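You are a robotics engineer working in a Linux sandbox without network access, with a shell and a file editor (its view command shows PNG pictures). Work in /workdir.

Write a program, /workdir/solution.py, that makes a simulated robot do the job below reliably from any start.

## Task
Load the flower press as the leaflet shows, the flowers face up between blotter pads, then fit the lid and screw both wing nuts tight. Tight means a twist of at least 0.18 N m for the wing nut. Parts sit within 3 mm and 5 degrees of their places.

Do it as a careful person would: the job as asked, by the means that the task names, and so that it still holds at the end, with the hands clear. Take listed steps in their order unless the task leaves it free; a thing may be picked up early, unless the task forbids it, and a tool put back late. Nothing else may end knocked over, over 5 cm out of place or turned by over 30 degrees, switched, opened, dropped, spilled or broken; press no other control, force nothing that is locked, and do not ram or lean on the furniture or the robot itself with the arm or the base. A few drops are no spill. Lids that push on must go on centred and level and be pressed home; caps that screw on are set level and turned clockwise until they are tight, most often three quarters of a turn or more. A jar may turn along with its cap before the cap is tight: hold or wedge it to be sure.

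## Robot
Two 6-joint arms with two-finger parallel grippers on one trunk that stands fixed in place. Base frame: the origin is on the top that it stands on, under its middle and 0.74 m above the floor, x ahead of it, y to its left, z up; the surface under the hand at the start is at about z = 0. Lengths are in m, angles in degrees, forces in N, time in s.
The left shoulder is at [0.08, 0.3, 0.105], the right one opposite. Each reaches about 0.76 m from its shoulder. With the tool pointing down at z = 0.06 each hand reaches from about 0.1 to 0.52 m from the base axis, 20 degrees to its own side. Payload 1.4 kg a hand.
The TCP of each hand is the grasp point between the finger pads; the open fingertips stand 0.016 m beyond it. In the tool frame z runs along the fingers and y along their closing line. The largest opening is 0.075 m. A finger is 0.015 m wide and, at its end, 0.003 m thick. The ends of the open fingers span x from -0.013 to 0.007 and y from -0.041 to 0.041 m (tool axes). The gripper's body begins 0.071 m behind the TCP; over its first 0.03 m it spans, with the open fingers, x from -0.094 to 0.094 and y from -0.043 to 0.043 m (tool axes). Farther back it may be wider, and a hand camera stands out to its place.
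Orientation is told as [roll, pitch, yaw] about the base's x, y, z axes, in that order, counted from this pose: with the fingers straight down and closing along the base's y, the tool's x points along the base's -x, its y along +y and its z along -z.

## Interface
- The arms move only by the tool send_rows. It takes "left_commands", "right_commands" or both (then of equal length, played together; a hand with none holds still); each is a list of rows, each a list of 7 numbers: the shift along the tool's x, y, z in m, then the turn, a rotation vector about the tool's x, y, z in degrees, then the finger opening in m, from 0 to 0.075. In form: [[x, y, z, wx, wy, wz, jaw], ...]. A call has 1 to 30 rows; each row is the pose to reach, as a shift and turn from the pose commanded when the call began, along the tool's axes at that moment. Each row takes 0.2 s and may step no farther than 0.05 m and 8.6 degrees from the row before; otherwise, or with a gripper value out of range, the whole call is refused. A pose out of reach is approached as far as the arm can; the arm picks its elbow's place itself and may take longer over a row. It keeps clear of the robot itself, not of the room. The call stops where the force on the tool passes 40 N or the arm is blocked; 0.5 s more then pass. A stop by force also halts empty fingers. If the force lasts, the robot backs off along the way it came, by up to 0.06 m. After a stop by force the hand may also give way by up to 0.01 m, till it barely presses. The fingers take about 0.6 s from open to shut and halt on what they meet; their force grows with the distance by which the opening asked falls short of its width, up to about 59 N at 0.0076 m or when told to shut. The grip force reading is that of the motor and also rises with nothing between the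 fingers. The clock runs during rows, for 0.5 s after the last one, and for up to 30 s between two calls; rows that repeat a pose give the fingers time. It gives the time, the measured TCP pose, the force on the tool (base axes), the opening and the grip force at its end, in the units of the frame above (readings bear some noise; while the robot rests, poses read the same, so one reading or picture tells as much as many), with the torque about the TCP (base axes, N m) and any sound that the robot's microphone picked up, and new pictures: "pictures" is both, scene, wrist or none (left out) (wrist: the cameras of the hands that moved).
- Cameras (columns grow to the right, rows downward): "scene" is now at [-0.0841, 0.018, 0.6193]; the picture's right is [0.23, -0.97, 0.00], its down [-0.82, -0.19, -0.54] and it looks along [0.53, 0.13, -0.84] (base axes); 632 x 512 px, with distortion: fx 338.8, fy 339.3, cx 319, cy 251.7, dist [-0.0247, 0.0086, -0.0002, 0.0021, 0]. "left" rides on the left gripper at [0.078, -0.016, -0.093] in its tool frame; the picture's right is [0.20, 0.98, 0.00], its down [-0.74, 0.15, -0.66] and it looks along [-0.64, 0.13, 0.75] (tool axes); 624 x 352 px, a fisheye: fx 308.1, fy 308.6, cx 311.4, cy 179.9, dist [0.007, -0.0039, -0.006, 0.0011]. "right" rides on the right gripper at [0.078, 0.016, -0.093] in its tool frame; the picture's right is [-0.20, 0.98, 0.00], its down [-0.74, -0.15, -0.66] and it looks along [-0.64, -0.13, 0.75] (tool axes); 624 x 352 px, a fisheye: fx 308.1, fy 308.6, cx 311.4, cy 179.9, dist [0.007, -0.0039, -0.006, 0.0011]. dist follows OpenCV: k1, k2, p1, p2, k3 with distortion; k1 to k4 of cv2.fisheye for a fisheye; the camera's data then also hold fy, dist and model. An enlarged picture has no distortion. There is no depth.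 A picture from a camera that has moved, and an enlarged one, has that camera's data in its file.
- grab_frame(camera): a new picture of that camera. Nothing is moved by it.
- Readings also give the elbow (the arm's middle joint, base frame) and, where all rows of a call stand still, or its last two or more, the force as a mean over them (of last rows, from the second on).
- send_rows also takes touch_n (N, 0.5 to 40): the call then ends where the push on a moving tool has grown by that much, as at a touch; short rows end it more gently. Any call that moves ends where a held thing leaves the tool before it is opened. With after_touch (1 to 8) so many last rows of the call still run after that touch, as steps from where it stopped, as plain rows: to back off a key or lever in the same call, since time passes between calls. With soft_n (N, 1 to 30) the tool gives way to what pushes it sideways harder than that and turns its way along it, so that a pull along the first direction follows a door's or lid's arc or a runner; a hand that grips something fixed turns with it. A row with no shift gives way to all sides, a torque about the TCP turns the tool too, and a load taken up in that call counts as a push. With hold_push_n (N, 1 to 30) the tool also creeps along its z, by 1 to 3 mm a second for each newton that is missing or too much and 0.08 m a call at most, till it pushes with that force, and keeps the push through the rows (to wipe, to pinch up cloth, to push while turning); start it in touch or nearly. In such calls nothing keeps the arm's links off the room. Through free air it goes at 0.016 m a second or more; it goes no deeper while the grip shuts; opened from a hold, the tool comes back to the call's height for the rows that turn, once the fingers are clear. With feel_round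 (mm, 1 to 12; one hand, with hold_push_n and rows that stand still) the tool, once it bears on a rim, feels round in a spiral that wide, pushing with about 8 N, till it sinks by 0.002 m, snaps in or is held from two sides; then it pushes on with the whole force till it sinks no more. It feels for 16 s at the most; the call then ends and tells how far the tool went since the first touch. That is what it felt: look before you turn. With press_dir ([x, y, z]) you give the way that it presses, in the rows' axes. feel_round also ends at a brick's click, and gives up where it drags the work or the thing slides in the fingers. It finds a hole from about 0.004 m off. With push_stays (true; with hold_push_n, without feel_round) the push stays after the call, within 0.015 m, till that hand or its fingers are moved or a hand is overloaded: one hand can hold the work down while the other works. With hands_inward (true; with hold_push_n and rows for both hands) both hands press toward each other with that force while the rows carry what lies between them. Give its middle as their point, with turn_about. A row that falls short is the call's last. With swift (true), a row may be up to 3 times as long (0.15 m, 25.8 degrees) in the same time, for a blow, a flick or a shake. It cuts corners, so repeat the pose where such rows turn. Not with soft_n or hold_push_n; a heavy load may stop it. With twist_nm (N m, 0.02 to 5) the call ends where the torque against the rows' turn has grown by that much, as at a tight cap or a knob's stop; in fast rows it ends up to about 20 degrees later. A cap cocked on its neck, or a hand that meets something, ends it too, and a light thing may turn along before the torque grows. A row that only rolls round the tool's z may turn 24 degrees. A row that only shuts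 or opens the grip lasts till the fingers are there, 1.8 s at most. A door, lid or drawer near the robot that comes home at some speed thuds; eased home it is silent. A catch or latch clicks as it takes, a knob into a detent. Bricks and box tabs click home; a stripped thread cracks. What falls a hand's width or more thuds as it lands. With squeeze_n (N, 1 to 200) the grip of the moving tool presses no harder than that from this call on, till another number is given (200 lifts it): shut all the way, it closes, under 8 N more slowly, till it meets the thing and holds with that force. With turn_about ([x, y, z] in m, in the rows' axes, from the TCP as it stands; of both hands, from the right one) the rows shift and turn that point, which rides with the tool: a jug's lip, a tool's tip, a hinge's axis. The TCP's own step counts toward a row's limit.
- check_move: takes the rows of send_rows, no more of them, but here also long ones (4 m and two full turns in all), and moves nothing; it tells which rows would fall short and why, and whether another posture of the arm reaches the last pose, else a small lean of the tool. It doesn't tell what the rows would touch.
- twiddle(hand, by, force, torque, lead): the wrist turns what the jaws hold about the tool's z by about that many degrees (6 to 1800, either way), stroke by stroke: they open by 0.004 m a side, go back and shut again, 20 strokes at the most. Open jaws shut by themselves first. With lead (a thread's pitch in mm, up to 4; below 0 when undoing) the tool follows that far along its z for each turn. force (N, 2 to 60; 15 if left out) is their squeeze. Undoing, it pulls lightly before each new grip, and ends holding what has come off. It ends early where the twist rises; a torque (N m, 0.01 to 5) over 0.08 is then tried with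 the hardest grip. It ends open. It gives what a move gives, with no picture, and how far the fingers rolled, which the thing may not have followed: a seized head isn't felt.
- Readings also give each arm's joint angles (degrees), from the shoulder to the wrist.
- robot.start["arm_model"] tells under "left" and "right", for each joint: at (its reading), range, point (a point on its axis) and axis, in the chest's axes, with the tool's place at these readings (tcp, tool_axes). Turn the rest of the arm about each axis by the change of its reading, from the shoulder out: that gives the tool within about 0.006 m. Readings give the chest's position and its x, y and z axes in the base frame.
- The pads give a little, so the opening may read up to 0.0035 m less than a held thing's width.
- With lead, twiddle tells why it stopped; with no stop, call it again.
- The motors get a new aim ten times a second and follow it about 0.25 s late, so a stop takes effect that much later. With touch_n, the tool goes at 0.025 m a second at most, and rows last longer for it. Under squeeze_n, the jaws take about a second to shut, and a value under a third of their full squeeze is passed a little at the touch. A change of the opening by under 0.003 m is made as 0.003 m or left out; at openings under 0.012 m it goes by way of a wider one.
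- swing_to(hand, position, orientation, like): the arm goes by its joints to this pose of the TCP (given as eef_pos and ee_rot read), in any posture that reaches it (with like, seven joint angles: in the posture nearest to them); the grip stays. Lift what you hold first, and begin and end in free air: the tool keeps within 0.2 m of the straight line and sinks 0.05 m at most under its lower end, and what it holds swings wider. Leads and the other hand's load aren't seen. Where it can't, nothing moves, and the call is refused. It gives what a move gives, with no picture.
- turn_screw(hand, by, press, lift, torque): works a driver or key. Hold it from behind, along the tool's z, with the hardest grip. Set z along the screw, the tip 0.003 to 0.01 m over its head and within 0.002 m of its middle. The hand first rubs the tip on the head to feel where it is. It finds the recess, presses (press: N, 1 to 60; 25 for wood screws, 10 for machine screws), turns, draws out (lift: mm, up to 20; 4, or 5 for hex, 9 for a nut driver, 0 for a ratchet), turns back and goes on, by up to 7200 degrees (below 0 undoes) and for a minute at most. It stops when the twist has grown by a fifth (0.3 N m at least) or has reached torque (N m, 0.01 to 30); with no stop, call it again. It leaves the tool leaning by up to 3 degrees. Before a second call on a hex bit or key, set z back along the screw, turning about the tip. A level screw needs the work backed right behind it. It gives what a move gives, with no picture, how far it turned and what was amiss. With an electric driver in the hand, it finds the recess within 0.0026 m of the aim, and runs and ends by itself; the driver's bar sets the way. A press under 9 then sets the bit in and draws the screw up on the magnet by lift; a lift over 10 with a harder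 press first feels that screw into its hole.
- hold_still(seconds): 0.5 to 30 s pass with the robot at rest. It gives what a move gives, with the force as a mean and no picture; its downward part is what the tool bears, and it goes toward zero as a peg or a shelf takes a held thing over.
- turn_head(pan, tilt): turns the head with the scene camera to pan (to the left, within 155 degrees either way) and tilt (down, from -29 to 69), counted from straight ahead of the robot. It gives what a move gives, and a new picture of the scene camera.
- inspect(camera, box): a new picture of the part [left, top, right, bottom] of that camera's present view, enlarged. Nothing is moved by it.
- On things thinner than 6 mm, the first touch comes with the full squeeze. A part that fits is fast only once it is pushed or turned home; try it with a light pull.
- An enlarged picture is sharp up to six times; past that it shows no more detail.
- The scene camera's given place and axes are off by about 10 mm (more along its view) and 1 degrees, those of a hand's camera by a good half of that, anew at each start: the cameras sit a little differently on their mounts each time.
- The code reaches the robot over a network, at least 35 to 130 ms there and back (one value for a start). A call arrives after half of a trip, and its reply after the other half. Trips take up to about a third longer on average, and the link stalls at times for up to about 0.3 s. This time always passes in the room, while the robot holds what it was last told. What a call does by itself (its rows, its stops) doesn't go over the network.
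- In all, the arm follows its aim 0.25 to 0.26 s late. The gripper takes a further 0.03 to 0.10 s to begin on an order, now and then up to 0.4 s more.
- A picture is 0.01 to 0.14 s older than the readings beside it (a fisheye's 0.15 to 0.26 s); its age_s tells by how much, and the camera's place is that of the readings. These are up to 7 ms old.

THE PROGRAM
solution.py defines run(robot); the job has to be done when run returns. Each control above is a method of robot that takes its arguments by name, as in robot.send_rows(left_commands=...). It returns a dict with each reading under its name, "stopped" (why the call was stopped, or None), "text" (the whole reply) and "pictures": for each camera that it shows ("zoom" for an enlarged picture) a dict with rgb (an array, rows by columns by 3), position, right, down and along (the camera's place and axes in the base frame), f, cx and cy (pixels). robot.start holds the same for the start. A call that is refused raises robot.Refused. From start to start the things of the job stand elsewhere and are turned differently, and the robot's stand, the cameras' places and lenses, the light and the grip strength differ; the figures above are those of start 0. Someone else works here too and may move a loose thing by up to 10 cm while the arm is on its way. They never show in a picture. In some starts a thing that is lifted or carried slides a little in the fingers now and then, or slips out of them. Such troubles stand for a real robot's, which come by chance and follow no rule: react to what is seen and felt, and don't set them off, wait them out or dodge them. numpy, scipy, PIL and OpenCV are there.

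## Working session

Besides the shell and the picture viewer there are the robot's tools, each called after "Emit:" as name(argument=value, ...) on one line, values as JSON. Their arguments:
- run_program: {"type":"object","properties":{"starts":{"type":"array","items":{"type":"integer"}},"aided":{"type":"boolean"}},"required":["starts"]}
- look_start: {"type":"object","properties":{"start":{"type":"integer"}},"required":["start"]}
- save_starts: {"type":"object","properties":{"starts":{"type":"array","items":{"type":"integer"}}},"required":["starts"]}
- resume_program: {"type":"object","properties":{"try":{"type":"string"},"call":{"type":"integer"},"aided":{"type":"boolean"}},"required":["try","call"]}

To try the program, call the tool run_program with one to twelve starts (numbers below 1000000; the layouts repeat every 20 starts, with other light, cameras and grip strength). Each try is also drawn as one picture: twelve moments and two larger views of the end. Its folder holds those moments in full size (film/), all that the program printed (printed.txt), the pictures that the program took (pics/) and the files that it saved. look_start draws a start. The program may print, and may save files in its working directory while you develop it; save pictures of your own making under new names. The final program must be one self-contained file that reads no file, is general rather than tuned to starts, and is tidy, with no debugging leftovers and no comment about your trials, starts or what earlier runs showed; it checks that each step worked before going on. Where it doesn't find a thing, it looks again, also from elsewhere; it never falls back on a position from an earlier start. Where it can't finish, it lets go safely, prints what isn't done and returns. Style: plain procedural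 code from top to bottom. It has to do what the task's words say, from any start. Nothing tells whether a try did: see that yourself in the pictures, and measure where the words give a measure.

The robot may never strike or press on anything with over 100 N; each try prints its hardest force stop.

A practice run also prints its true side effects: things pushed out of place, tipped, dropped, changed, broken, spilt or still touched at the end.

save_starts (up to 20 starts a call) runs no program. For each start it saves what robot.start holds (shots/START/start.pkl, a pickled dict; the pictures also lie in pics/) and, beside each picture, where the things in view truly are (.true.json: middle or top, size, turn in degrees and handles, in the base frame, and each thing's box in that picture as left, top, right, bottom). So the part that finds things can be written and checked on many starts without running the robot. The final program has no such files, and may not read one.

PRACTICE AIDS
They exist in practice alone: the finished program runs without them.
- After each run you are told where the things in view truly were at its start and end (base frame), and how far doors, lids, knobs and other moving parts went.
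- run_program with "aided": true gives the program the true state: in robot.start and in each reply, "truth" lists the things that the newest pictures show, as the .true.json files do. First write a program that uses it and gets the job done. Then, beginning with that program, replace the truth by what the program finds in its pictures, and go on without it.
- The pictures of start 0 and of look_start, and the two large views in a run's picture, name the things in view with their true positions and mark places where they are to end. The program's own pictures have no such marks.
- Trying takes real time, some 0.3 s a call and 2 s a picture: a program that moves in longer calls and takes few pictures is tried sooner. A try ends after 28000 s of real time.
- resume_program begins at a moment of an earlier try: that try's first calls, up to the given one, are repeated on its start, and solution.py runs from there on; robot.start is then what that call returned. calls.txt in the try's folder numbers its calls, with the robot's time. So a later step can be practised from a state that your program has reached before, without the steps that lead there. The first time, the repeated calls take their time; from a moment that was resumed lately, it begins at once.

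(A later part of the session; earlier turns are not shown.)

```bash
cd /workdir && cat src/00_head.py src/10_geom.py src/20_arm.py
```

```text
"""Loads the flower press as its leaflet shows, fits the lid and screws both wing nuts tight.

The arms' readings are off by some degrees, so the program first calibrates arms and cameras on the
parts, whose shapes it knows. The left hand then does the work at the press; the right hand passes
it the flowers that lie beyond its reach.
"""
from types import SimpleNamespace as Bag

import cv2
import numpy as np
from scipy.ndimage import gaussian_filter1d, map_coordinates
from scipy.optimize import least_squares, nnls
from scipy.spatial.transform import Rotation

DEG = np.pi / 180
UP = np.array([0.0, 0.0, 1.0])

# The kit, in metres. Slabs are given as half length, half width and thickness.
LAYERS = ("yellow", "purple", "pink")
SLAB = {"base": (0.105, 0.040, 0.015), "pad": (0.100, 0.028, 0.006), "lid": (0.105, 0.029, 0.012)}
BOARD_TOP = 0.008
RESTING_TOP = {"base": 0.023, "pad": 0.022, "lid": 0.020}
BOLT_X, BOLT_R, BOLT_TOP, HOLE_R = 0.083, 0.003, 0.096, 0.0042
SPOT_PITCH, SPOT_R = 0.048, 0.02075
FLOWER_R, FLOWER_H, HEART_R, HEART_Z = 0.019, 0.009, 0.0052, 0.0073
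FLOWER_RINGS = ((0.020, 0.002), (0.0188, 0.0058))
HUB_R, HUB_H, WING_HALF = 0.0073, 0.0085, 0.0015
WING = ((0.0074, 0.0018), (0.0134, 0.0045), (0.0165, 0.0131), (0.0163, 0.0166), (0.010, 0.0181), (0.0061, 0.0099))

# The robot.
JOINTS = [0, 1, 3, 4, 5, 6]
TIP = 0.016
FINGER_END = (0.0055, 0.002)
WRIST = (-0.0445, 0.0, -0.166)
OPEN = 0.075
TRAVEL_Z = 0.128
RUN_UP = np.array([1.0, 1.0, 1.0, -1.0, 1.0, 1.0])

job = Bag()


class Trouble(Exception):
    """A step that could not be done."""


class Mishap(Exception):
    """An attempt that went wrong and may be made again."""


# ---------------------------------------------------------------- geometry

def spin(vector):
    return cv2.Rodrigues(np.array(vector, float))[0]


def spin_vector(R):
    axis = np.array([R[2, 1] - R[1, 2], R[0, 2] - R[2, 0], R[1, 0] - R[0, 1]]) / 2
    sine, cosine = np.linalg.norm(axis), (R[0, 0] + R[1, 1] + R[2, 2] - 1) / 2
    if sine < 1e-4:
        return axis if cosine > 0 else cv2.Rodrigues(np.ascontiguousarray(R))[0].ravel()
    return axis * np.arctan2(sine, cosine) / sine


def pose(R=np.eye(3), p=(0, 0, 0)):
    T = np.eye(4)
    T[:3, :3], T[:3, 3] = R, p
    return T


def inverse(T):
    return pose(T[:3, :3].T, -T[:3, :3].T @ T[:3, 3])


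def apply(T, points):
    return np.asarray(points, float) @ T[:3, :3].T + T[:3, 3]


def nudged(T, twist):
    """The pose shifted, and turned about its own origin, along the base's axes."""
    return pose(spin(twist[3:]) @ T[:3, :3], T[:3, 3] + twist[:3])


def gap(goal, T):
    return np.r_[goal[:3, 3] - T[:3, 3], spin_vector(goal[:3, :3] @ T[:3, :3].T)]


def raised(T, dz):
    return pose(T[:3, :3], T[:3, 3] + dz * UP)


def level(x, y, z, yaw):
    return pose(spin(yaw * UP), (x, y, z))


def heading(T):
    return np.arctan2(T[1, 0], T[0, 0])


def facing(T):
    """The way that a hand's camera faces."""
    return np.arctan2(-T[0, 1], T[1, 1])


def tilt(T):
    return np.arccos(min(1.0, abs(T[2, 2])))


def wrap(angle, period=2 * np.pi):
    return (angle + period / 2) % period - period / 2


def unit(v):
    return v / (np.linalg.norm(v, axis=-1, keepdims=True) + 1e-12)


def apart(a, b):
    return float(np.hypot(a[0] - b[0], a[1] - b[1]))


def squared(axes):
    U, _, V = np.linalg.svd(np.array(axes, float).T)
    return U @ V


def hand_axes(yaw, lean=0.0, roll=0.0):
    """Fingers down, the hand's camera facing along yaw; lean swings the fingertips that way."""
    return spin(yaw * UP) @ spin([0, -lean, 0]) @ spin([roll, 0, 0]) @ np.diag([-1.0, 1.0, -1.0])


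# ---------------------------------------------------------------- arms

# An arm's errors: joint offsets, sag for each metre of lever, the camera's twist, the stand's shift and tilt.
ERROR_MEAN = np.r_[np.zeros(6), np.array([1, 0, 4, 5]) * DEG, np.zeros(11)]
ERROR_SPREAD = np.r_[np.full(6, 2 * DEG), np.array([1, 1.5, 3, 3]) * DEG, np.full(3, 0.004), np.full(3, 0.8 * DEG),
                     np.full(3, 0.008), np.full(2, 1 * DEG)]
PLAY = np.array([0.2, 0, 0, 0.2, 0.2, 0.2]) * DEG


def make_arm(name, start):
    """An arm as it truly stands; its model is the arm as readings and commands take it."""
    given, chest = start["arm_model"][name], np.array(start["chest position"])
    model = Bag(zero=np.array(given["at"])[JOINTS] * DEG, points=np.array(given["point"])[JOINTS] + chest,
                axes=unit(np.array(given["axis"])[JOINTS]),
                home=pose(squared(given["tool_axes"]), np.array(given["tcp"]) + chest))
    arm = Bag(name=name, model=model, zero=model.zero, limits=np.array(given["range"])[JOINTS] * DEG,
              command=model.home, motor=model.zero.copy(), slack=np.zeros(6),
              lag=np.array([[-0.6, -1.6, -1.2, -1.0, -0.9, -1.1], [0.55, 1.1, 1.1, 1.0, 1.0, 1.1]]) * DEG,
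              mount=inverse(model.home) @ camera_pose(start["pictures"][name]),
              lens=lens_of(start["pictures"][name]), jaw=OPEN, width=OPEN, tint=None, reply={}, tips=[], in_step=True)
    set_errors(arm, ERROR_MEAN.copy())
    return arm


def stand(arm, errors):
    foot = pose(p=arm.model.points[0])
    return nudged(foot, np.r_[errors[16:21], 0]) @ inverse(foot)


def set_errors(arm, errors):
    T = stand(arm, errors)
    arm.errors, arm.home = errors, T @ arm.model.home
    arm.points, arm.axes = apply(T, arm.model.points), arm.model.axes @ T[:3, :3].T
    arm.eye = nudged(arm.mount, errors[10:16])


def chain(arm, q):
    """The tool's pose at these joint angles, and each joint's place and axis."""
    R, p, places, axes = np.eye(3), np.zeros(3), [], []
    for point, axis, turn in zip(arm.points, arm.axes, q - arm.zero):
        places.append(R @ point + p)
        axes.append(R @ axis)
        R = R @ spin(axis * turn)
        p = places[-1] - R @ point
    return pose(R, p) @ arm.home, np.array(places), np.array(axes)


def jacobian(point, places, axes):
    return np.vstack([np.cross(axes, point - places).T, axes.T])


def solve(arm, T, seed):
    """The joint angles nearest to the seed that give this pose, or None."""
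    q = seed.copy()
    for _ in range(40):
        here, places, axes = chain(arm, q)
        miss = gap(T, here)
        if np.abs(miss).max() < 2e-6:
            return q
        J = jacobian(here[:3, 3], places, axes)
        step = np.linalg.solve(J.T @ J + 1e-6 * np.eye(6), J.T @ miss)
        q += step * min(1.0, 0.4 / np.abs(step).max())
    return None


def bend(arm, q, errors):
    """By how much the links stand off their motors, play aside."""
    T, places, axes = chain(arm.model, q)
    lever = np.cross(axes[1:5], apply(T, (-0.02, 0, -0.06)) - places[1:5]) @ -UP
    return errors[:6] + np.r_[0, errors[6:10] * lever, 0]


def links(arm, motor, slack, errors):
    return motor + bend(arm, motor, errors) + PLAY * slack


def posture(arm):
    return links(arm, arm.motor, arm.slack, arm.errors)


def tool(arm):
    """Where the tool truly is."""
    return chain(arm, posture(arm))[0]


def within_limits(arm, q, margin=2.5 * DEG):
    motor = q - arm.errors[:6]
    return bool(np.all(motor > arm.limits[:, 0] + margin) and np.all(motor < arm.limits[:, 1] - margin)
                and motor[2] > 24 * DEG)


def azimuth(arm, place):
    return np.arctan2(place[1] - arm.points[0][1], place[0] - arm.points[0][0])


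def reach(arm, T, margin=2.5 * DEG):
    """The elbow-up posture for a pose of the tool, or None if the arm cannot take it."""
    wrist, camera = apply(T, [WRIST, (0.1, 0, -0.09)])
    if apart(wrist, arm.points[0]) < 0.145 + 0.2 * margin or apart(camera, arm.points[0]) < 0.075 + 0.2 * margin:
        return None
    way, sense = azimuth(arm, wrist), np.sign(arm.axes[[0, 5], 2])
    seed = np.array([way * sense[0], 0.3, 1.5, 1.3, np.pi / 2, wrap(facing(T) - way) * sense[1]])
    q = solve(arm, T, seed)
    return q if q is not None and within_limits(arm, q, margin) else None


def leaned(arm, T, most, point=(0, 0, TIP), margin=2.5 * DEG):
    """The pose, leaned outward about a point of the tool no more than the arm needs; or None."""
    pivot = apply(T, point)
    axis = unit(np.cross(pivot - arm.points[0], UP))
    for lean in np.arange(0, most + 1e-6, 1.5 * DEG):
        R = spin(axis * lean) @ T[:3, :3]
        candidate = pose(R, pivot - R @ point)
        if reach(arm, candidate, margin) is not None:
            return candidate
    return None


def read_pose(reply, name):
    roll, pitch, yaw = np.array(reply[name + "_ee_rot"]) * DEG
    return pose(hand_axes(yaw, -pitch, roll), reply[name + "_eef_pos"])


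def take_reading(arm, reply):
    rough = np.array(reply[arm.name + "_joint angles"])[JOINTS] * DEG
    picture = (reply.get("pictures") or {}).get(arm.name)
    read = camera_pose(picture) @ inverse(arm.mount) if picture else read_pose(reply, arm.name)
    motor = solve(arm.model, read, rough)
    if motor is None or np.abs(motor - rough).max() > 0.5 * DEG:
        motor = rough
    arm.slack = np.clip(arm.slack - (motor - arm.motor) / PLAY.max(), -1, 1)
    arm.motor, arm.width, arm.reply = motor, reply[arm.name + "_width"], reply


def send(arm, commands, jaws=None, **options):
    """Plays joint commands as rows, with more rows between those that lie too far apart."""
    jaws = [arm.jaw] * len(commands) if jaws is None else jaws
    steps, last = [], arm.command
    for q, jaw in zip(commands, jaws):
        T = chain(arm.model, q)[0]
        way = gap(T, last)
        turn = spin_vector(last[:3, :3].T @ T[:3, :3])
        widest = 23 if np.linalg.norm(way[:3]) < 1e-6 and np.hypot(*turn[:2]) < 1e-5 else 8.4
        count = int(max(np.linalg.norm(way[:3]) / 0.048, np.linalg.norm(turn) / (widest * DEG))) + 1
        steps += [(nudged(last, way * k / count), jaw) for k in range(1, count + 1)]
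        last = T
    for first in range(0, len(steps), 30):
        rows, begin = [], arm.command
        for T, jaw in steps[first:first + 30]:
            local = inverse(arm.command) @ T
            rows.append([float(v) for v in (*local[:3, 3], *spin_vector(local[:3, :3]) / DEG, jaw)])
        extra = {k: v for k, v in options.items() if k != "pictures" or first + 30 >= len(steps)}
        reply = job.robot.send_rows(**{arm.name + "_commands": rows}, **extra)
        arm.command, arm.jaw = T, jaw
        take_reading(arm, reply)
        if reply["stopped"] or any("out of reach" in key for key in reply):
            arm.command = nearest_on_way([begin] + [T for T, _ in steps[first:first + 30]], read_pose(reply, arm.name))
            arm.in_step = False
            return False
    return True


def nearest_on_way(way, T):
    """Where a stop leaves the command: on the rows' line, as far along as the tool got."""
    poses = [nudged(a, gap(b, a) * share) for a, b in zip(way, way[1:]) for share in np.linspace(0, 1, 11)]
    return min(poses, key=lambda P: np.linalg.norm(gap(P, T) * [1, 1, 1, 0.1, 0.1, 0.1]))


def get_in_step(arm):
    """After a stop, makes sure of the commanded pose by naming it outright. It needs free air."""
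    if not arm.in_step:
        T = chain(arm.model, arm.motor + lag_along(arm, 0))[0]
        angles = Rotation.from_matrix(T[:3, :3] @ hand_axes(0)).as_euler("xyz", degrees=True)
        try:
            take_reading(arm, job.robot.swing_to(hand=arm.name, position=T[:3, 3].tolist(), orientation=angles.tolist()))
            arm.command, arm.in_step = T, True
        except job.robot.Refused:
            pass


def motor_for(arm, q, direction):
    """The motor angles that bring the links to q, coming along the direction."""
    return q - bend(arm, q - arm.errors[:6], arm.errors) + PLAY * direction


def lag_along(arm, direction):
    """How far a command must lead its motor to overcome friction; midway for a joint at rest."""
    return arm.lag.mean(0) + direction * (arm.lag[1] - arm.lag[0]) / 2


def commands_for(arm, path):
    """Joint commands that make the links follow a path in spite of friction and play."""
    commands, at, motor, direction = [], posture(arm), arm.motor, np.zeros(6)
    for q in path:
        moves = np.abs(q - at) > 0.08 * DEG
        direction = np.where(moves, np.sign(q - at), direction)
        motor = np.where(moves, motor_for(arm, q, direction), motor)
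        at = np.where(moves, q, at)
        commands.append(motor + lag_along(arm, direction))
    return commands, motor, direction


def route(arm, start, goal, step):
    """Postures from one to another, with the tool on a straight line."""
    a, b = chain(arm, start)[0], chain(arm, goal)[0]
    count = int(max(np.linalg.norm(b[:3, 3] - a[:3, 3]) / step, np.abs(goal - start).max() / (7.5 * DEG))) + 1
    path = []
    for share in np.arange(1, count + 1) / count:
        rough = start + share * (goal - start)
        q = solve(arm, pose(chain(arm, rough)[0][:3, :3], a[:3, 3] + share * (b[:3, 3] - a[:3, 3])), rough)
        path.append(q if q is not None and within_limits(arm, q, 1.5 * DEG) else rough)
    return path


def run_up(arm, q):
    """Commands that back every joint off and bring it to q from the same side as always."""
    motor = motor_for(arm, q, RUN_UP)
    back = motor - RUN_UP * 0.9 * DEG + lag_along(arm, -RUN_UP)
    end = motor + lag_along(arm, RUN_UP)
    ramp = [end - RUN_UP * short * DEG for short in (0.9, 0.6, 0.3, 0, 0, 0)]
    return [back, back] + ramp + [motor + lag_along(arm, 0)], motor


def learn_lag(arm, motor, direction, rate):
    miss = np.clip(motor - arm.motor, -0.5 * DEG, 0.5 * DEG)
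    arm.lag[0] += rate * miss * (direction < 0)
    arm.lag[1] += rate * miss * (direction > 0)


def move(arm, goals, step=0.03, exact=False, jaw=None, **options):
    """Takes the tool through these poses. An exact move ends with a run-up, which needs free air."""
    path, q = [], posture(arm)
    for T in goals:
        goal = reach(arm, T, 1.2 * DEG)
        if goal is None:
            raise Trouble("the %s hand cannot reach %s" % (arm.name, T[:3, 3].round(3)))
        path += route(arm, q, goal, step)
        q = goal
    if exact:
        ending, motor = run_up(arm, q)
        commands = commands_for(arm, path[:-1])[0] + ending
    else:
        commands, motor, direction = commands_for(arm, path)
        commands += [commands[-1]] * 2 + [motor + lag_along(arm, 0)]
    done = send(arm, commands, None if jaw is None else [jaw] * len(commands), **options)
    if done and exact:
        arm.slack = -RUN_UP
        learn_lag(arm, motor, RUN_UP, 0.6)
    return done


def settle(arm, goal, tolerance, point=(0, 0, TIP), span=0.02):
    """Brings a point that rides with the tool to its goal; span is the lever on which yaw counts."""
    weights = np.array([1, 1, 0.6, 0.015, 0.015, span])
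    work = pose(p=point)
    primed = bool(np.all(arm.slack * RUN_UP < -0.5))
    for _ in range(14):
        T, places, axes = chain(arm, posture(arm))
        miss = weights * gap(goal @ work, T @ work)
        if np.linalg.norm(miss) < tolerance:
            return True
        J = weights[:, None] * jacobian((T @ work)[:3, 3], places, axes) * RUN_UP
        step = nnls(np.vstack([J, np.diag([0.03, 0.06, 0.06, 0.02, 0.015, 0.005])]), np.r_[miss, np.zeros(6)])[0]
        step[step < 0.04 * DEG] = 0
        if primed and step.any() and np.linalg.norm(J @ step - miss) < 0.8 * tolerance:
            motor, direction = arm.motor + RUN_UP * step, RUN_UP * (step > 0)
            send(arm, [motor + lag_along(arm, direction)] * 3 + [motor + lag_along(arm, 0)])
            learn_lag(arm, motor, direction, 0.5)
        else:
            move(arm, [goal], exact=True)
            primed = True
    return False


def highest(arm, T, z):
    """The pose lifted to a height; drawn in toward the shoulder where the arm needs that."""
    inward = unit((arm.points[0] - T[:3, 3]) * [1, 1, 0])
    for pull in np.arange(0, 0.2, 0.01):
        lifted = pose(T[:3, :3], np.r_[T[:2, 3], max(z, T[2, 3])] + pull * inward)
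        if reach(arm, lifted) is not None:
            return lifted
    return T


def travel(arm, goal, height=TRAVEL_Z, **options):
    """Goes up, across and down to the goal."""
    here = tool(arm)
    over = [highest(arm, T, height) for T in (here, goal) if T[2, 3] < height - 0.005]
    return move(arm, [T for T in over if reach(arm, T, 1.2 * DEG) is not None] + [goal], **options)


def set_jaw(arm, opening, **options):
    """Opens or shuts the fingers with the arm at rest."""
    take_reading(arm, job.robot.send_rows(**{arm.name + "_commands": [[0.0] * 6 + [opening]] * 2}, **options))
    arm.jaw = opening
    return arm.width


def park(arm):
    """Takes the hand to its own side, out of the scene camera's way."""
    side = np.sign(arm.points[0][1])
    x, y = arm.points[0][:2] + ((0.10, 0.20) if side > 0 else (0.22, -0.10))
    goal = pose(hand_axes(35 * DEG if side > 0 else 0), (x, y, TRAVEL_Z))
    if apart(tool(arm)[:3, 3], goal[:3, 3]) > 0.03:
        travel(arm, goal, step=0.04)
```

```bash
cd /workdir && cat src/30_cam.py src/40_edges.py src/45_small.py
```

```text
# ---------------------------------------------------------------- pictures

def camera_pose(picture):
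    return pose(squared([picture["right"], picture["down"], picture["along"]]), picture["position"])


def project(view, points):
    """The pixels at which points of the base frame show."""
    lens = view.lens
    x, y, z = np.moveaxis((np.asarray(points, float) - view.T[:3, 3]) @ view.T[:3, :3], -1, 0)
    if lens.get("model") == "fisheye":
        radius = np.hypot(x, y) + 1e-12
        angle = np.minimum(np.arctan2(radius, z), 1.5)
        scale = angle * np.polyval([*lens["dist"][::-1], 1], angle ** 2) / radius
        u, v = x * scale, y * scale
    else:
        u, v = x / np.maximum(z, 1e-3), y / np.maximum(z, 1e-3)
        if "dist" in lens:
            k1, k2, p1, p2, k3 = lens["dist"]
            r2 = np.minimum(u * u + v * v, 4)
            scale = 1 + r2 * (k1 + r2 * (k2 + r2 * k3))
            u, v = (u * scale + 2 * p1 * u * v + p2 * (r2 + 2 * u * u),
                    v * scale + p1 * (r2 + 2 * v * v) + 2 * p2 * u * v)
    return np.stack([lens["cx"] + lens["f"] * u, lens["cy"] + lens.get("fy", lens["f"]) * v], -1).clip(-3e3, 3e3)


def sample(image, pixels, outside=0.0):
    grid = pixels.reshape(len(pixels), -1, 2).astype(np.float32)
    values = cv2.remap(image, grid[..., 0], grid[..., 1], cv2.INTER_LINEAR,
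                       borderMode=cv2.BORDER_CONSTANT, borderValue=(outside,) * 4)
    return values.reshape(pixels.shape[:-1] + image.shape[2:])


def lens_of(picture):
    return {"size": np.shape(picture["rgb"])[:2], **{k: v for k, v in picture.items() if k != "rgb"}}


def make_view(picture, T, tint):
    """A picture with its camera's pose, and two hue maps that count from the board's colour."""
    rgb = np.asarray(picture["rgb"], np.float32) + 4
    log = np.log(rgb)
    tint = (0, 0) if tint is None else tint
    view = Bag(lens=lens_of(picture), T=T, rgb=rgb,
               red=log[..., 0] - log[..., 1] - np.float32(tint[0]),
               yellow=log[..., 1] - log[..., 2] - np.float32(tint[1]),
               light=rgb.mean(2), clear=np.ones(rgb.shape[:2], np.float32))
    view.clear[:3] = view.clear[-3:] = view.clear[:, :3] = view.clear[:, -3:] = 0
    return view


def hide(view, corners, margin=3):
    """Marks the part of the picture that a convex body covers."""
    corners = np.asarray(corners)
    share = np.linspace(0, 1, 5)[:, None, None, None]
    points = (corners[:, None] * share + corners[None] * (1 - share)).reshape(-1, 3)
    hull = cv2.convexHull(project(view, points).round().astype(np.int32))
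    view.clear = view.clear.copy()
    cv2.fillConvexPoly(view.clear, hull, 0)
    cv2.polylines(view.clear, [hull], True, 0, 2 * margin + 1)


def finger_parts(width):
    """Convex pieces of both fingers, in the tool's frame."""
    rings = np.array([(16, -5.2, 5.5, 0, 3.2), (-3, -20, 5.5, 0, 6), (-24, -34.5, 6.5, 1, 12),
                      (-47.5, -45.5, 7, 3, 22), (-77.5, -25, 9, 6, 29)]) / 1000
    return [np.array([(x, side * (width / 2 + y), z) for z, back, front, inner, outer in rings[k:k + 2]
                      for x in (back, front) for y in (inner, outer)]) for side in (-1, 1) for k in range(4)]


def hand_view(arm, points=None):
    """What the hand's camera sees now; enlarged round the points if there are any."""
    camera = tool(arm) @ arm.eye
    if points is not None:
        picture = job.robot.inspect(camera=arm.name, box=zoom_box(arm.lens, camera, points))["pictures"]["zoom"]
    else:
        picture = (arm.reply.get("pictures") or job.robot.grab_frame(camera=arm.name)["pictures"])[arm.name]
    view = make_view(picture, camera, arm.tint)
    for part in finger_parts(arm.width):
        hide(view, apply(tool(arm), part), 2 + round(picture["f"] / 300) if arm.tips else 18)
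    return view


def zoom_box(lens, camera, points):
    pixels = project(Bag(lens=lens, T=camera), points)
    height, width = lens["size"]
    low, high = pixels.min(0).clip(0, [width - 20, height - 20]), pixels.max(0).clip(20, [width, height])
    return [int(low[0]), int(low[1]), int(high[0]), int(high[1])]


def scene_view(points):
    """An enlarged picture from the scene camera that takes in these points."""
    camera = nudged(job.scene_given, job.scene_errors)
    picture = job.robot.inspect(camera="scene", box=zoom_box(job.scene_lens, camera, points))["pictures"]["zoom"]
    view = make_view(picture, camera, job.scene_tint)
    for arm in job.arms:
        T, places, _ = chain(arm, posture(arm))
        spine = [arm.points[0] * [1, 1, 0], *places[1:5], T[:3, 3] - 0.06 * T[:3, 2]]
        for a, b in zip(spine, spine[1:]):
            hide(view, np.vstack([box_corners(0.03, 0.03, -0.03, 0.03) + end for end in (a, b)]))
        for part in finger_parts(arm.width) + [box_corners(0.1, 0.045, -0.11, -0.07)]:
            hide(view, apply(T, part))
    return view


def box_corners(half_x, half_y, low, high):
    return np.array([(x, y, z) for x in (-half_x, half_x) for y in (-half_y, half_y) for z in (low, high)])


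def ground_grid(centre, half_x, half_y, z, cell):
    xs, ys = np.arange(-half_x, half_x + 1e-9, cell), np.arange(-half_y, half_y + 1e-9, cell)
    return np.stack(np.broadcast_arrays(centre[0] + xs[:, None], centre[1] + ys[None], z), -1)


def ramp(values, low, high):
    return np.clip((values - low) / (high - low), 0, 1).astype(np.float32)


def likeness(view, kind):
    """From 0 to 1, how much each pixel has the colour of this kind of thing."""
    red, yellow = (cv2.GaussianBlur(channel, (0, 0), 0.8) for channel in (view.red, view.yellow))
    if kind == "pad":
        return ramp(red + 0.5 * yellow, -0.09, -0.19) * ramp(yellow, -0.6, -0.45)
    if kind in ("base", "lid"):
        return ramp(red, 0.07, 0.15) * ramp(yellow, -0.15, -0.02) * ramp(yellow - red, 0.4, 0.2)
    if kind == "board":
        return ramp(np.abs(red), 0.08, 0.04) * ramp(np.abs(yellow), 0.14, 0.08)
    if kind == "brass":
        return ramp(yellow - 0.5 * red, 0.15, 0.35)
    rosy = ramp(red - 0.45 * yellow, 0.16, 0.3) * ramp(yellow, -0.12, -0.28)
    if kind == "purple":
        return rosy * ramp(red + 0.4 * yellow, 0.0, -0.06)
    if kind == "pink":
        return rosy * ramp(red + 0.4 * yellow, -0.06, 0.0)
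    return ramp(yellow - red, 0.18, 0.42)


# ---------------------------------------------------------------- fitting known shapes to pictures

# An edge point holds: place, direction along the edge, direction across it, rounding and its look.
PALE_ENDS, DARK_LINE, RED_ENDS, LIGHT_ENDS = range(4)


def straight(a, b, across, look, step=0.005, rounding=0.0):
    a, b = np.array(a, float), np.array(b, float)
    count = max(2, round(np.linalg.norm(b - a) / step))
    return np.array([[*a + (b - a) * (k + 0.5) / count, *unit(b - a), *across, rounding, look]
                     for k in range(count)])


def oval(centre, rx, ry, count, look, inward=False, yaw=0.0):
    angle = (np.arange(count) + 0.5) * 2 * np.pi / count
    cos, sin, zero = np.cos(angle), np.sin(angle), np.zeros(count)
    R = spin(yaw * UP).T
    return np.c_[np.c_[rx * cos, ry * sin, zero] @ R + centre, unit(np.c_[-rx * sin, ry * cos, zero]) @ R,
                 unit(np.c_[ry * cos, rx * sin, zero]) @ R * (-1 if inward else 1), zero, zero + look]


def placed(T, edges):
    R = T[:3, :3].T
    return np.c_[apply(T, edges[:, :3]), edges[:, 3:6] @ R, edges[:, 6:9] @ R, edges[:, 9:]]


def slab_edges(kind, camera, bolts_from=0.0, holes=True):
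    """The edges of a slab, from the middle of its top, as a camera at this place sees them."""
    length, width, thick = SLAB[kind]
    inset, bevel = (0.0002, 0.0) if kind == "pad" else (0.0016, 0.0015)
    parts = []
    for out, far, along, half in (((1, 0, 0), length, (0, 1, 0), width), ((0, 1, 0), width, (1, 0, 0), length)):
        for sign in (-1, 1):
            out_, along_ = sign * np.array(out, float), (half - 0.005) * np.array(along, float)
            near = kind != "pad" and camera @ out_ > far
            middle = (far - inset) * out_ - (thick - bevel if near else bevel) * UP
            parts.append(straight(middle - along_, middle + along_, out_, PALE_ENDS if kind == "pad" else RED_ENDS,
                                  0.006 if half > 0.05 else 0.003, bevel))
    if kind == "pad":
        parts += [oval((k * SPOT_PITCH, 0, 0), SPOT_R, SPOT_R, 28, DARK_LINE) for k in (-1, 0, 1)]
    if kind != "base" and holes:
        parts += [oval((k * BOLT_X, 0, -0.7 * bevel), HOLE_R, HOLE_R, 10, LIGHT_ENDS, True) for k in (-1, 1)]
    if kind == "lid":
        for x, size in ((-0.04, 0.008), (0.0, 0.012), (0.04, 0.008)):
            for yaw in np.arange(8) * 45 * DEG:
                centre = (x + size * np.cos(yaw), size * np.sin(yaw), 0)
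                parts.append(oval(centre, 0.5 * size, 0.24 * size, 4, LIGHT_ENDS, True, yaw))
    if kind == "base":
        for x in (-BOLT_X, BOLT_X):
            across = unit(np.cross(UP, camera - (x, 0, 0)))
            top = BOLT_TOP - RESTING_TOP["base"] - 0.002
            parts += [straight((x, 0, min(bolts_from + 0.003, top - 0.005)), (x, 0, top), side * across,
                               RED_ENDS, 0.005, -0.9 * BOLT_R) for side in (-1, 1)]
    return np.vstack(parts)


def outline_points(view, edges):
    """Where edges lie as seen from the camera: a rounded edge shows at its silhouette."""
    side = unit(np.cross(edges[:, 3:6], edges[:, :3] - view.T[:3, 3]))
    side *= np.sign((side * edges[:, 6:9]).sum(1))[:, None]
    return edges[:, :3] + edges[:, 9:10] * side, side


def find_edges(view, edges, search):
    """For each edge point, the pixel nearby at which the picture shows such an edge."""
    points, side = outline_points(view, edges)
    pixel = project(view, points)
    along = unit(project(view, points + 1e-4 * edges[:, 3:6]) - pixel)
    normal = along[:, ::-1] * [-1, 1]
    normal *= np.sign(((project(view, points + 1e-4 * side) - pixel) * normal).sum(1))[:, None]
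    offsets = np.arange(-search - 4, search + 4.1, 0.5)
    grid = (pixel[:, None, None] + offsets[None, :, None, None] * normal[:, None, None]
            + np.array([-1.2, 0, 1.2])[None, None, :, None] * along[:, None, None])
    look = edges[:, 10].astype(int)
    profile = np.choose(look[:, None], [sample(channel, grid, 1.0).mean(2)
                                        for channel in (view.rgb[..., 2], view.light, view.red, view.light)])
    brightness = np.where(look[:, None] == RED_ENDS, 1.0, gaussian_filter1d(profile, 4, axis=1))
    response = np.where(look[:, None] == DARK_LINE, gaussian_filter1d(profile, 2.0, axis=1, order=2, truncate=6),
                        -gaussian_filter1d(profile, 2.0, axis=1, order=1))
    strength = response / brightness / np.array([0.015, 0.002, 0.008, 0.015])[look][:, None]
    peak = (response > np.roll(response, 1, 1)) & (response >= np.roll(response, -1, 1)) & (np.abs(offsets) <= search)
    score = np.where(peak & (strength > 1), np.minimum(strength, 3 + 0.1 * strength), 0)
    score *= np.exp(-0.5 * (offsets / search) ** 2)
    rows, best = np.arange(len(edges)), score.argmax(1).clip(1, len(offsets) - 2)
    before, top, after = (response[rows, best + k] for k in (-1, 0, 1))
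    shift = offsets[best] + 0.25 * np.clip((before - after) / np.minimum(before - 2 * top + after, -1e-9), -1, 1)
    found = pixel + shift[:, None] * normal
    visible = sample(view.clear, pixel[:, None])[:, 0] > 0.99
    usable = visible & (score[rows, best] > 0) & (sample(view.clear, found[:, None])[:, 0] > 0.99)
    return points, found, normal, usable, visible


def fit_shape(view, T, edges, spread, searches=(10, 6, 4, 2.5, 2)):
    """Fits a shape's pose to the picture. Spread is how far the first guess may be off, as a twist."""
    guess, prior = T, np.diag(1 / np.asarray(spread, float) ** 2)
    for search in searches:
        points, found, normal, usable, visible = find_edges(view, placed(T, edges), search)
        if usable.sum() < 12:
            return Bag(T=guess, share=0.0, count=0, information=prior * 0)
        local = apply(inverse(T), points[usable])
        found, normal, scale = found[usable], normal[usable], max(0.5, search / 4)
        for _ in range(4):
            points = apply(T, local)
            pixel = project(view, points)
            miss = ((found - pixel) * normal).sum(1)
            slope = np.stack([((project(view, points + 1e-5 * axis) - pixel) * normal).sum(1) / 1e-5
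                              for axis in np.eye(3)], 1)
            J = np.c_[slope, np.cross(points - T[:3, 3], slope)]
            weight = 1 / (1 + (miss / scale) ** 2) / (2 * scale) ** 2
            information = J.T @ (weight[:, None] * J)
            T = nudged(T, np.linalg.solve(information + prior, J.T @ (weight * miss) + prior @ gap(guess, T)))
    count = int((np.abs(miss) < 1.0).sum())
    return Bag(T=T, share=count / visible.sum(), count=count, information=information)


def fit_slab(view, kind, T, spread, searches=(10, 6, 4, 2.5, 2), **options):
    edges = slab_edges(kind, apply(inverse(T), view.T[:3, 3]), **options)
    return fit_shape(view, T, edges, spread, searches)


def slab_candidates(view, kind, centre, half_x, half_y, z, count, yaws=np.arange(0, 180, 4) * DEG):
    """The poses at which a slab's colour and size fit the picture best."""
    cell = 0.003
    length, width, thick = SLAB[kind]
    grid = ground_grid(centre, half_x + 0.12, half_y + 0.12, z - (0 if kind == "pad" else thick / 2), cell)
    pixels = project(view, grid)
    evidence = (2 * sample(likeness(view, kind), pixels) - 1) * sample(view.clear, pixels)
    offsets = ground_grid((0, 0), 0.126, 0.126, 0, cell)
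    scores = []
    for yaw in yaws:
        local = np.abs(offsets @ spin(yaw * UP))
        beyond = np.maximum(local[..., 0] - length, local[..., 1] - width - (0 if kind == "pad" else 0.004))
        inside, rim, ring = beyond < 0, (beyond < 0) & (beyond > -0.01), (beyond > 0) & (beyond < 0.01)
        kernel = 0.25 * inside / inside.sum() + 0.25 * rim / rim.sum() - 0.5 * ring / ring.sum()
        scores.append(cv2.filter2D(evidence, -1, kernel.astype(np.float32), borderType=cv2.BORDER_CONSTANT))
    best, turn = np.max(scores, 0), np.argmax(scores, 0)
    best[(np.abs(grid[..., :2] - centre[:2]) > (half_x, half_y)).any(-1)] = -1
    poses = []
    while len(poses) < count and best.max() > 0.15:
        at = np.unravel_index(best.argmax(), best.shape)
        poses.append(level(*grid[at][:2], z, yaws[turn[at]]))
        best[np.linalg.norm(grid - grid[at], axis=-1) < 0.045] = -1
    return poses


# ---------------------------------------------------------------- flowers and nuts in pictures

def ring(radius, z, count=48):
    angle = np.arange(count) * 2 * np.pi / count
    return np.c_[radius * np.cos(angle), radius * np.sin(angle), np.full(count, z)]


def flower_parts():
    """A flower as a convex cloud of points, from the middle of its underside."""
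    return [np.vstack([ring(radius, z) for radius, z in FLOWER_RINGS])]


def nut_parts():
    """A nut's hub and wings as convex clouds of points, from the middle of its underside."""
    corners = np.array(WING)
    outline = np.vstack([np.linspace(a, b, 4, endpoint=False) for a, b in zip(corners, np.roll(corners, -1, 0))])
    wings = [np.array([(side * x, y, z) for x, z in outline for y in (-WING_HALF, WING_HALF)]) for side in (-1, 1)]
    return [np.vstack([ring(HUB_R, 0), ring(HUB_R, HUB_H)])] + wings


def signed_distance(mask):
    """Pixels from the mask's edge, below zero inside."""
    mask = mask.astype(np.uint8)
    inside, outside = (cv2.distanceTransform(m, cv2.DIST_L2, cv2.DIST_MASK_PRECISE) for m in (mask, 1 - mask))
    return cv2.GaussianBlur(np.where(mask, 0.5 - inside, outside - 0.5).astype(np.float32), (0, 0), 1)


def covered(view, parts, T):
    """The pixels that a shape covers."""
    mask = np.zeros(view.clear.shape, np.uint8)
    for part in parts:
        hull = cv2.convexHull((project(view, apply(T, part)) * 16).astype(np.int32))
        cv2.fillConvexPoly(mask, hull, 1, shift=4)
    return mask > 0


def silhouette(view, parts, T):
    """The points of a shape that lie on its outline and are in plain view."""
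    pixels = [project(view, apply(T, part)) for part in parts]
    hulls = [cv2.convexHull(p.astype(np.float32)) for p in pixels]
    points, pixels = np.vstack(parts), np.vstack(pixels)
    depth = np.max([[cv2.pointPolygonTest(hull, (float(u), float(v)), True) for u, v in pixels] for hull in hulls], 0)
    return points[(depth < 0.05) & (sample(view.clear, pixels[:, None])[:, 0] > 0.99)]


def fit_outline(view, mask, parts, T, spread, anchor=None):
    """Fits a shape's pose to a mask; an anchor is a point of the shape and the pixel where it shows."""
    distance, spread, x = signed_distance(mask), np.asarray(spread, float), np.zeros(6)
    per_mm = 0.001 * view.lens["f"] / np.linalg.norm(T[:3, 3] - view.T[:3, 3])

    def misses(x, points, scale):
        here = nudged(T, x * spread)
        pixels = project(view, apply(here, points))
        miss = map_coordinates(distance, pixels.T[::-1], order=1, mode="nearest") / per_mm / scale
        extra = [] if anchor is None else (project(view, apply(here, anchor[0])) - anchor[1]) / per_mm / 0.25
        return np.r_[0.7 * miss / (1 + miss ** 2) ** 0.25, extra, x]

    for scale in (2.0, 1.0, 0.5, 0.35):
        points = silhouette(view, parts, nudged(T, x * spread))
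        if len(points) < 10:
            return Bag(T=T, overlap=0.0, seen=0.0)
        x = least_squares(misses, x, args=(points, scale), method="lm", diff_step=None, xtol=1e-3).x
    T = nudged(T, x * spread)
    shape, clear = covered(view, parts, T), view.clear > 0
    return Bag(T=T, overlap=(shape & mask & clear).sum() / max(1, ((shape | mask) & clear).sum()),
               seen=(shape & clear).sum() / max(1, shape.sum()))


def patch_near(view, kind, place, radius, low, high):
    """The patch of a colour that lies in an upright cylinder."""
    region = covered(view, [np.vstack([ring(radius, low), ring(radius, high)])], pose(p=place))
    mask = ((likeness(view, kind) > 0.5) & region & (view.clear > 0)).astype(np.uint8)
    count, labels, stats, _ = cv2.connectedComponentsWithStats(mask)
    if count < 2:
        return mask > 0
    core = covered(view, [ring(0.55 * radius, (low + high) / 2)], pose(p=place))
    inner = np.bincount(labels[core], minlength=count)
    keep = inner > 0.1 * max(1, inner[1:].max())
    keep[0] = False
    return keep[labels]


def filled(mask, convex):
    """The mask without its holes, or its convex hull."""
    out = np.zeros(mask.shape, np.uint8)
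    contours = cv2.findContours(mask.astype(np.uint8), cv2.RETR_EXTERNAL, cv2.CHAIN_APPROX_SIMPLE)[0]
    if contours:
        cv2.drawContours(out, [cv2.convexHull(np.vstack(contours))] if convex else contours, -1, 1, -1)
    return out > 0


def fit_flower(view, colour, T, spread):
    """Fits a flower by the tips of its petals and by its heart, which shows only when it lies face up."""
    mask = filled(patch_near(view, colour, T[:3, 3], FLOWER_R + 0.006, -0.003, 0.008), True)
    if mask.sum() < 30:
        return Bag(T=T, overlap=0.0, seen=0.0, heart=0.0)
    radius = HEART_R * view.lens["f"] / np.linalg.norm(T[:3, 3] - view.T[:3, 3])
    weight = (mask * view.clear).astype(np.float32)
    hue = view.red if colour == "yellow" else 0.1 * view.yellow
    near, wide = (cv2.GaussianBlur(hue * weight, (0, 0), size) / (cv2.GaussianBlur(weight, (0, 0), size) + 1e-3)
                  for size in (0.55 * radius, 1.5 * radius))
    contrast = (near - wide) * (signed_distance(mask) < -1.3 * radius) * view.clear
    row, column = np.unravel_index(contrast.argmax(), contrast.shape)
    fit = fit_outline(view, mask, flower_parts(), T, spread, ((0, 0, HEART_Z), np.array([column, row], float)))
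    fit.heart = contrast.max()
    return fit


def fit_nut(view, T, spread, any_yaw=False):
    """Fits a wing nut; its turn is first sought all round if that is not known."""
    mask = filled(patch_near(view, "brass", T[:3, 3], 0.022, -0.002, 0.02), False)
    parts = nut_parts()
    if any_yaw and mask.any():
        middle = ground_point(view, (columns.mean(), rows.mean()), T[2, 3] + 0.007)
        T = max((level(*middle[:2], T[2, 3], yaw) for yaw in np.arange(0, 180, 10) * DEG),
                key=lambda guess: (covered(view, parts, guess) & mask).sum() / (covered(view, parts, guess) | mask).sum())
    return fit_outline(view, mask, parts, T, spread)


def ground_point(view, pixel, z):
    """The point at this height that shows at a pixel of an enlarged picture."""
    lens = view.lens
    ray = view.T[:3, :3] @ ((pixel[0] - lens["cx"]) / lens["f"], (pixel[1] - lens["cy"]) / lens["f"], 1)
    return view.T[:3, 3] + ray * (z - view.T[2, 3]) / ray[2]


def spots(view, kind, centre, half, z, radius, least):
    """Places where a round patch of a colour and size stands out, the plainest first."""
    cell = 0.002
    grid = ground_grid(centre, half[0] + 0.04, half[1] + 0.04, z, cell)
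    pixels = project(view, grid)
    image = likeness(view, kind)
    if kind in ("purple", "pink"):
        image = np.maximum(image, filled(image > 0.5, False).astype(np.float32))
    evidence = sample(image * view.clear, pixels)
    reach_ = np.linalg.norm(ground_grid((0, 0), 0.036, 0.036, 0, cell), axis=-1)
    inside, around = reach_ < radius, (reach_ > radius + 0.005) & (reach_ < radius + 0.012)
    score = cv2.filter2D(evidence, -1, (inside / inside.sum() - 1.2 * around / around.sum()).astype(np.float32))
    score[(np.abs(grid[..., :2] - centre[:2]) > half).any(-1)] = 0
    places = []
    while score.max() > least:
        at = np.unravel_index(score.argmax(), score.shape)
        places.append(Bag(p=grid[at], score=float(score[at])))
        score[np.linalg.norm(grid - grid[at], axis=-1) < 0.03] = 0
    return places
```

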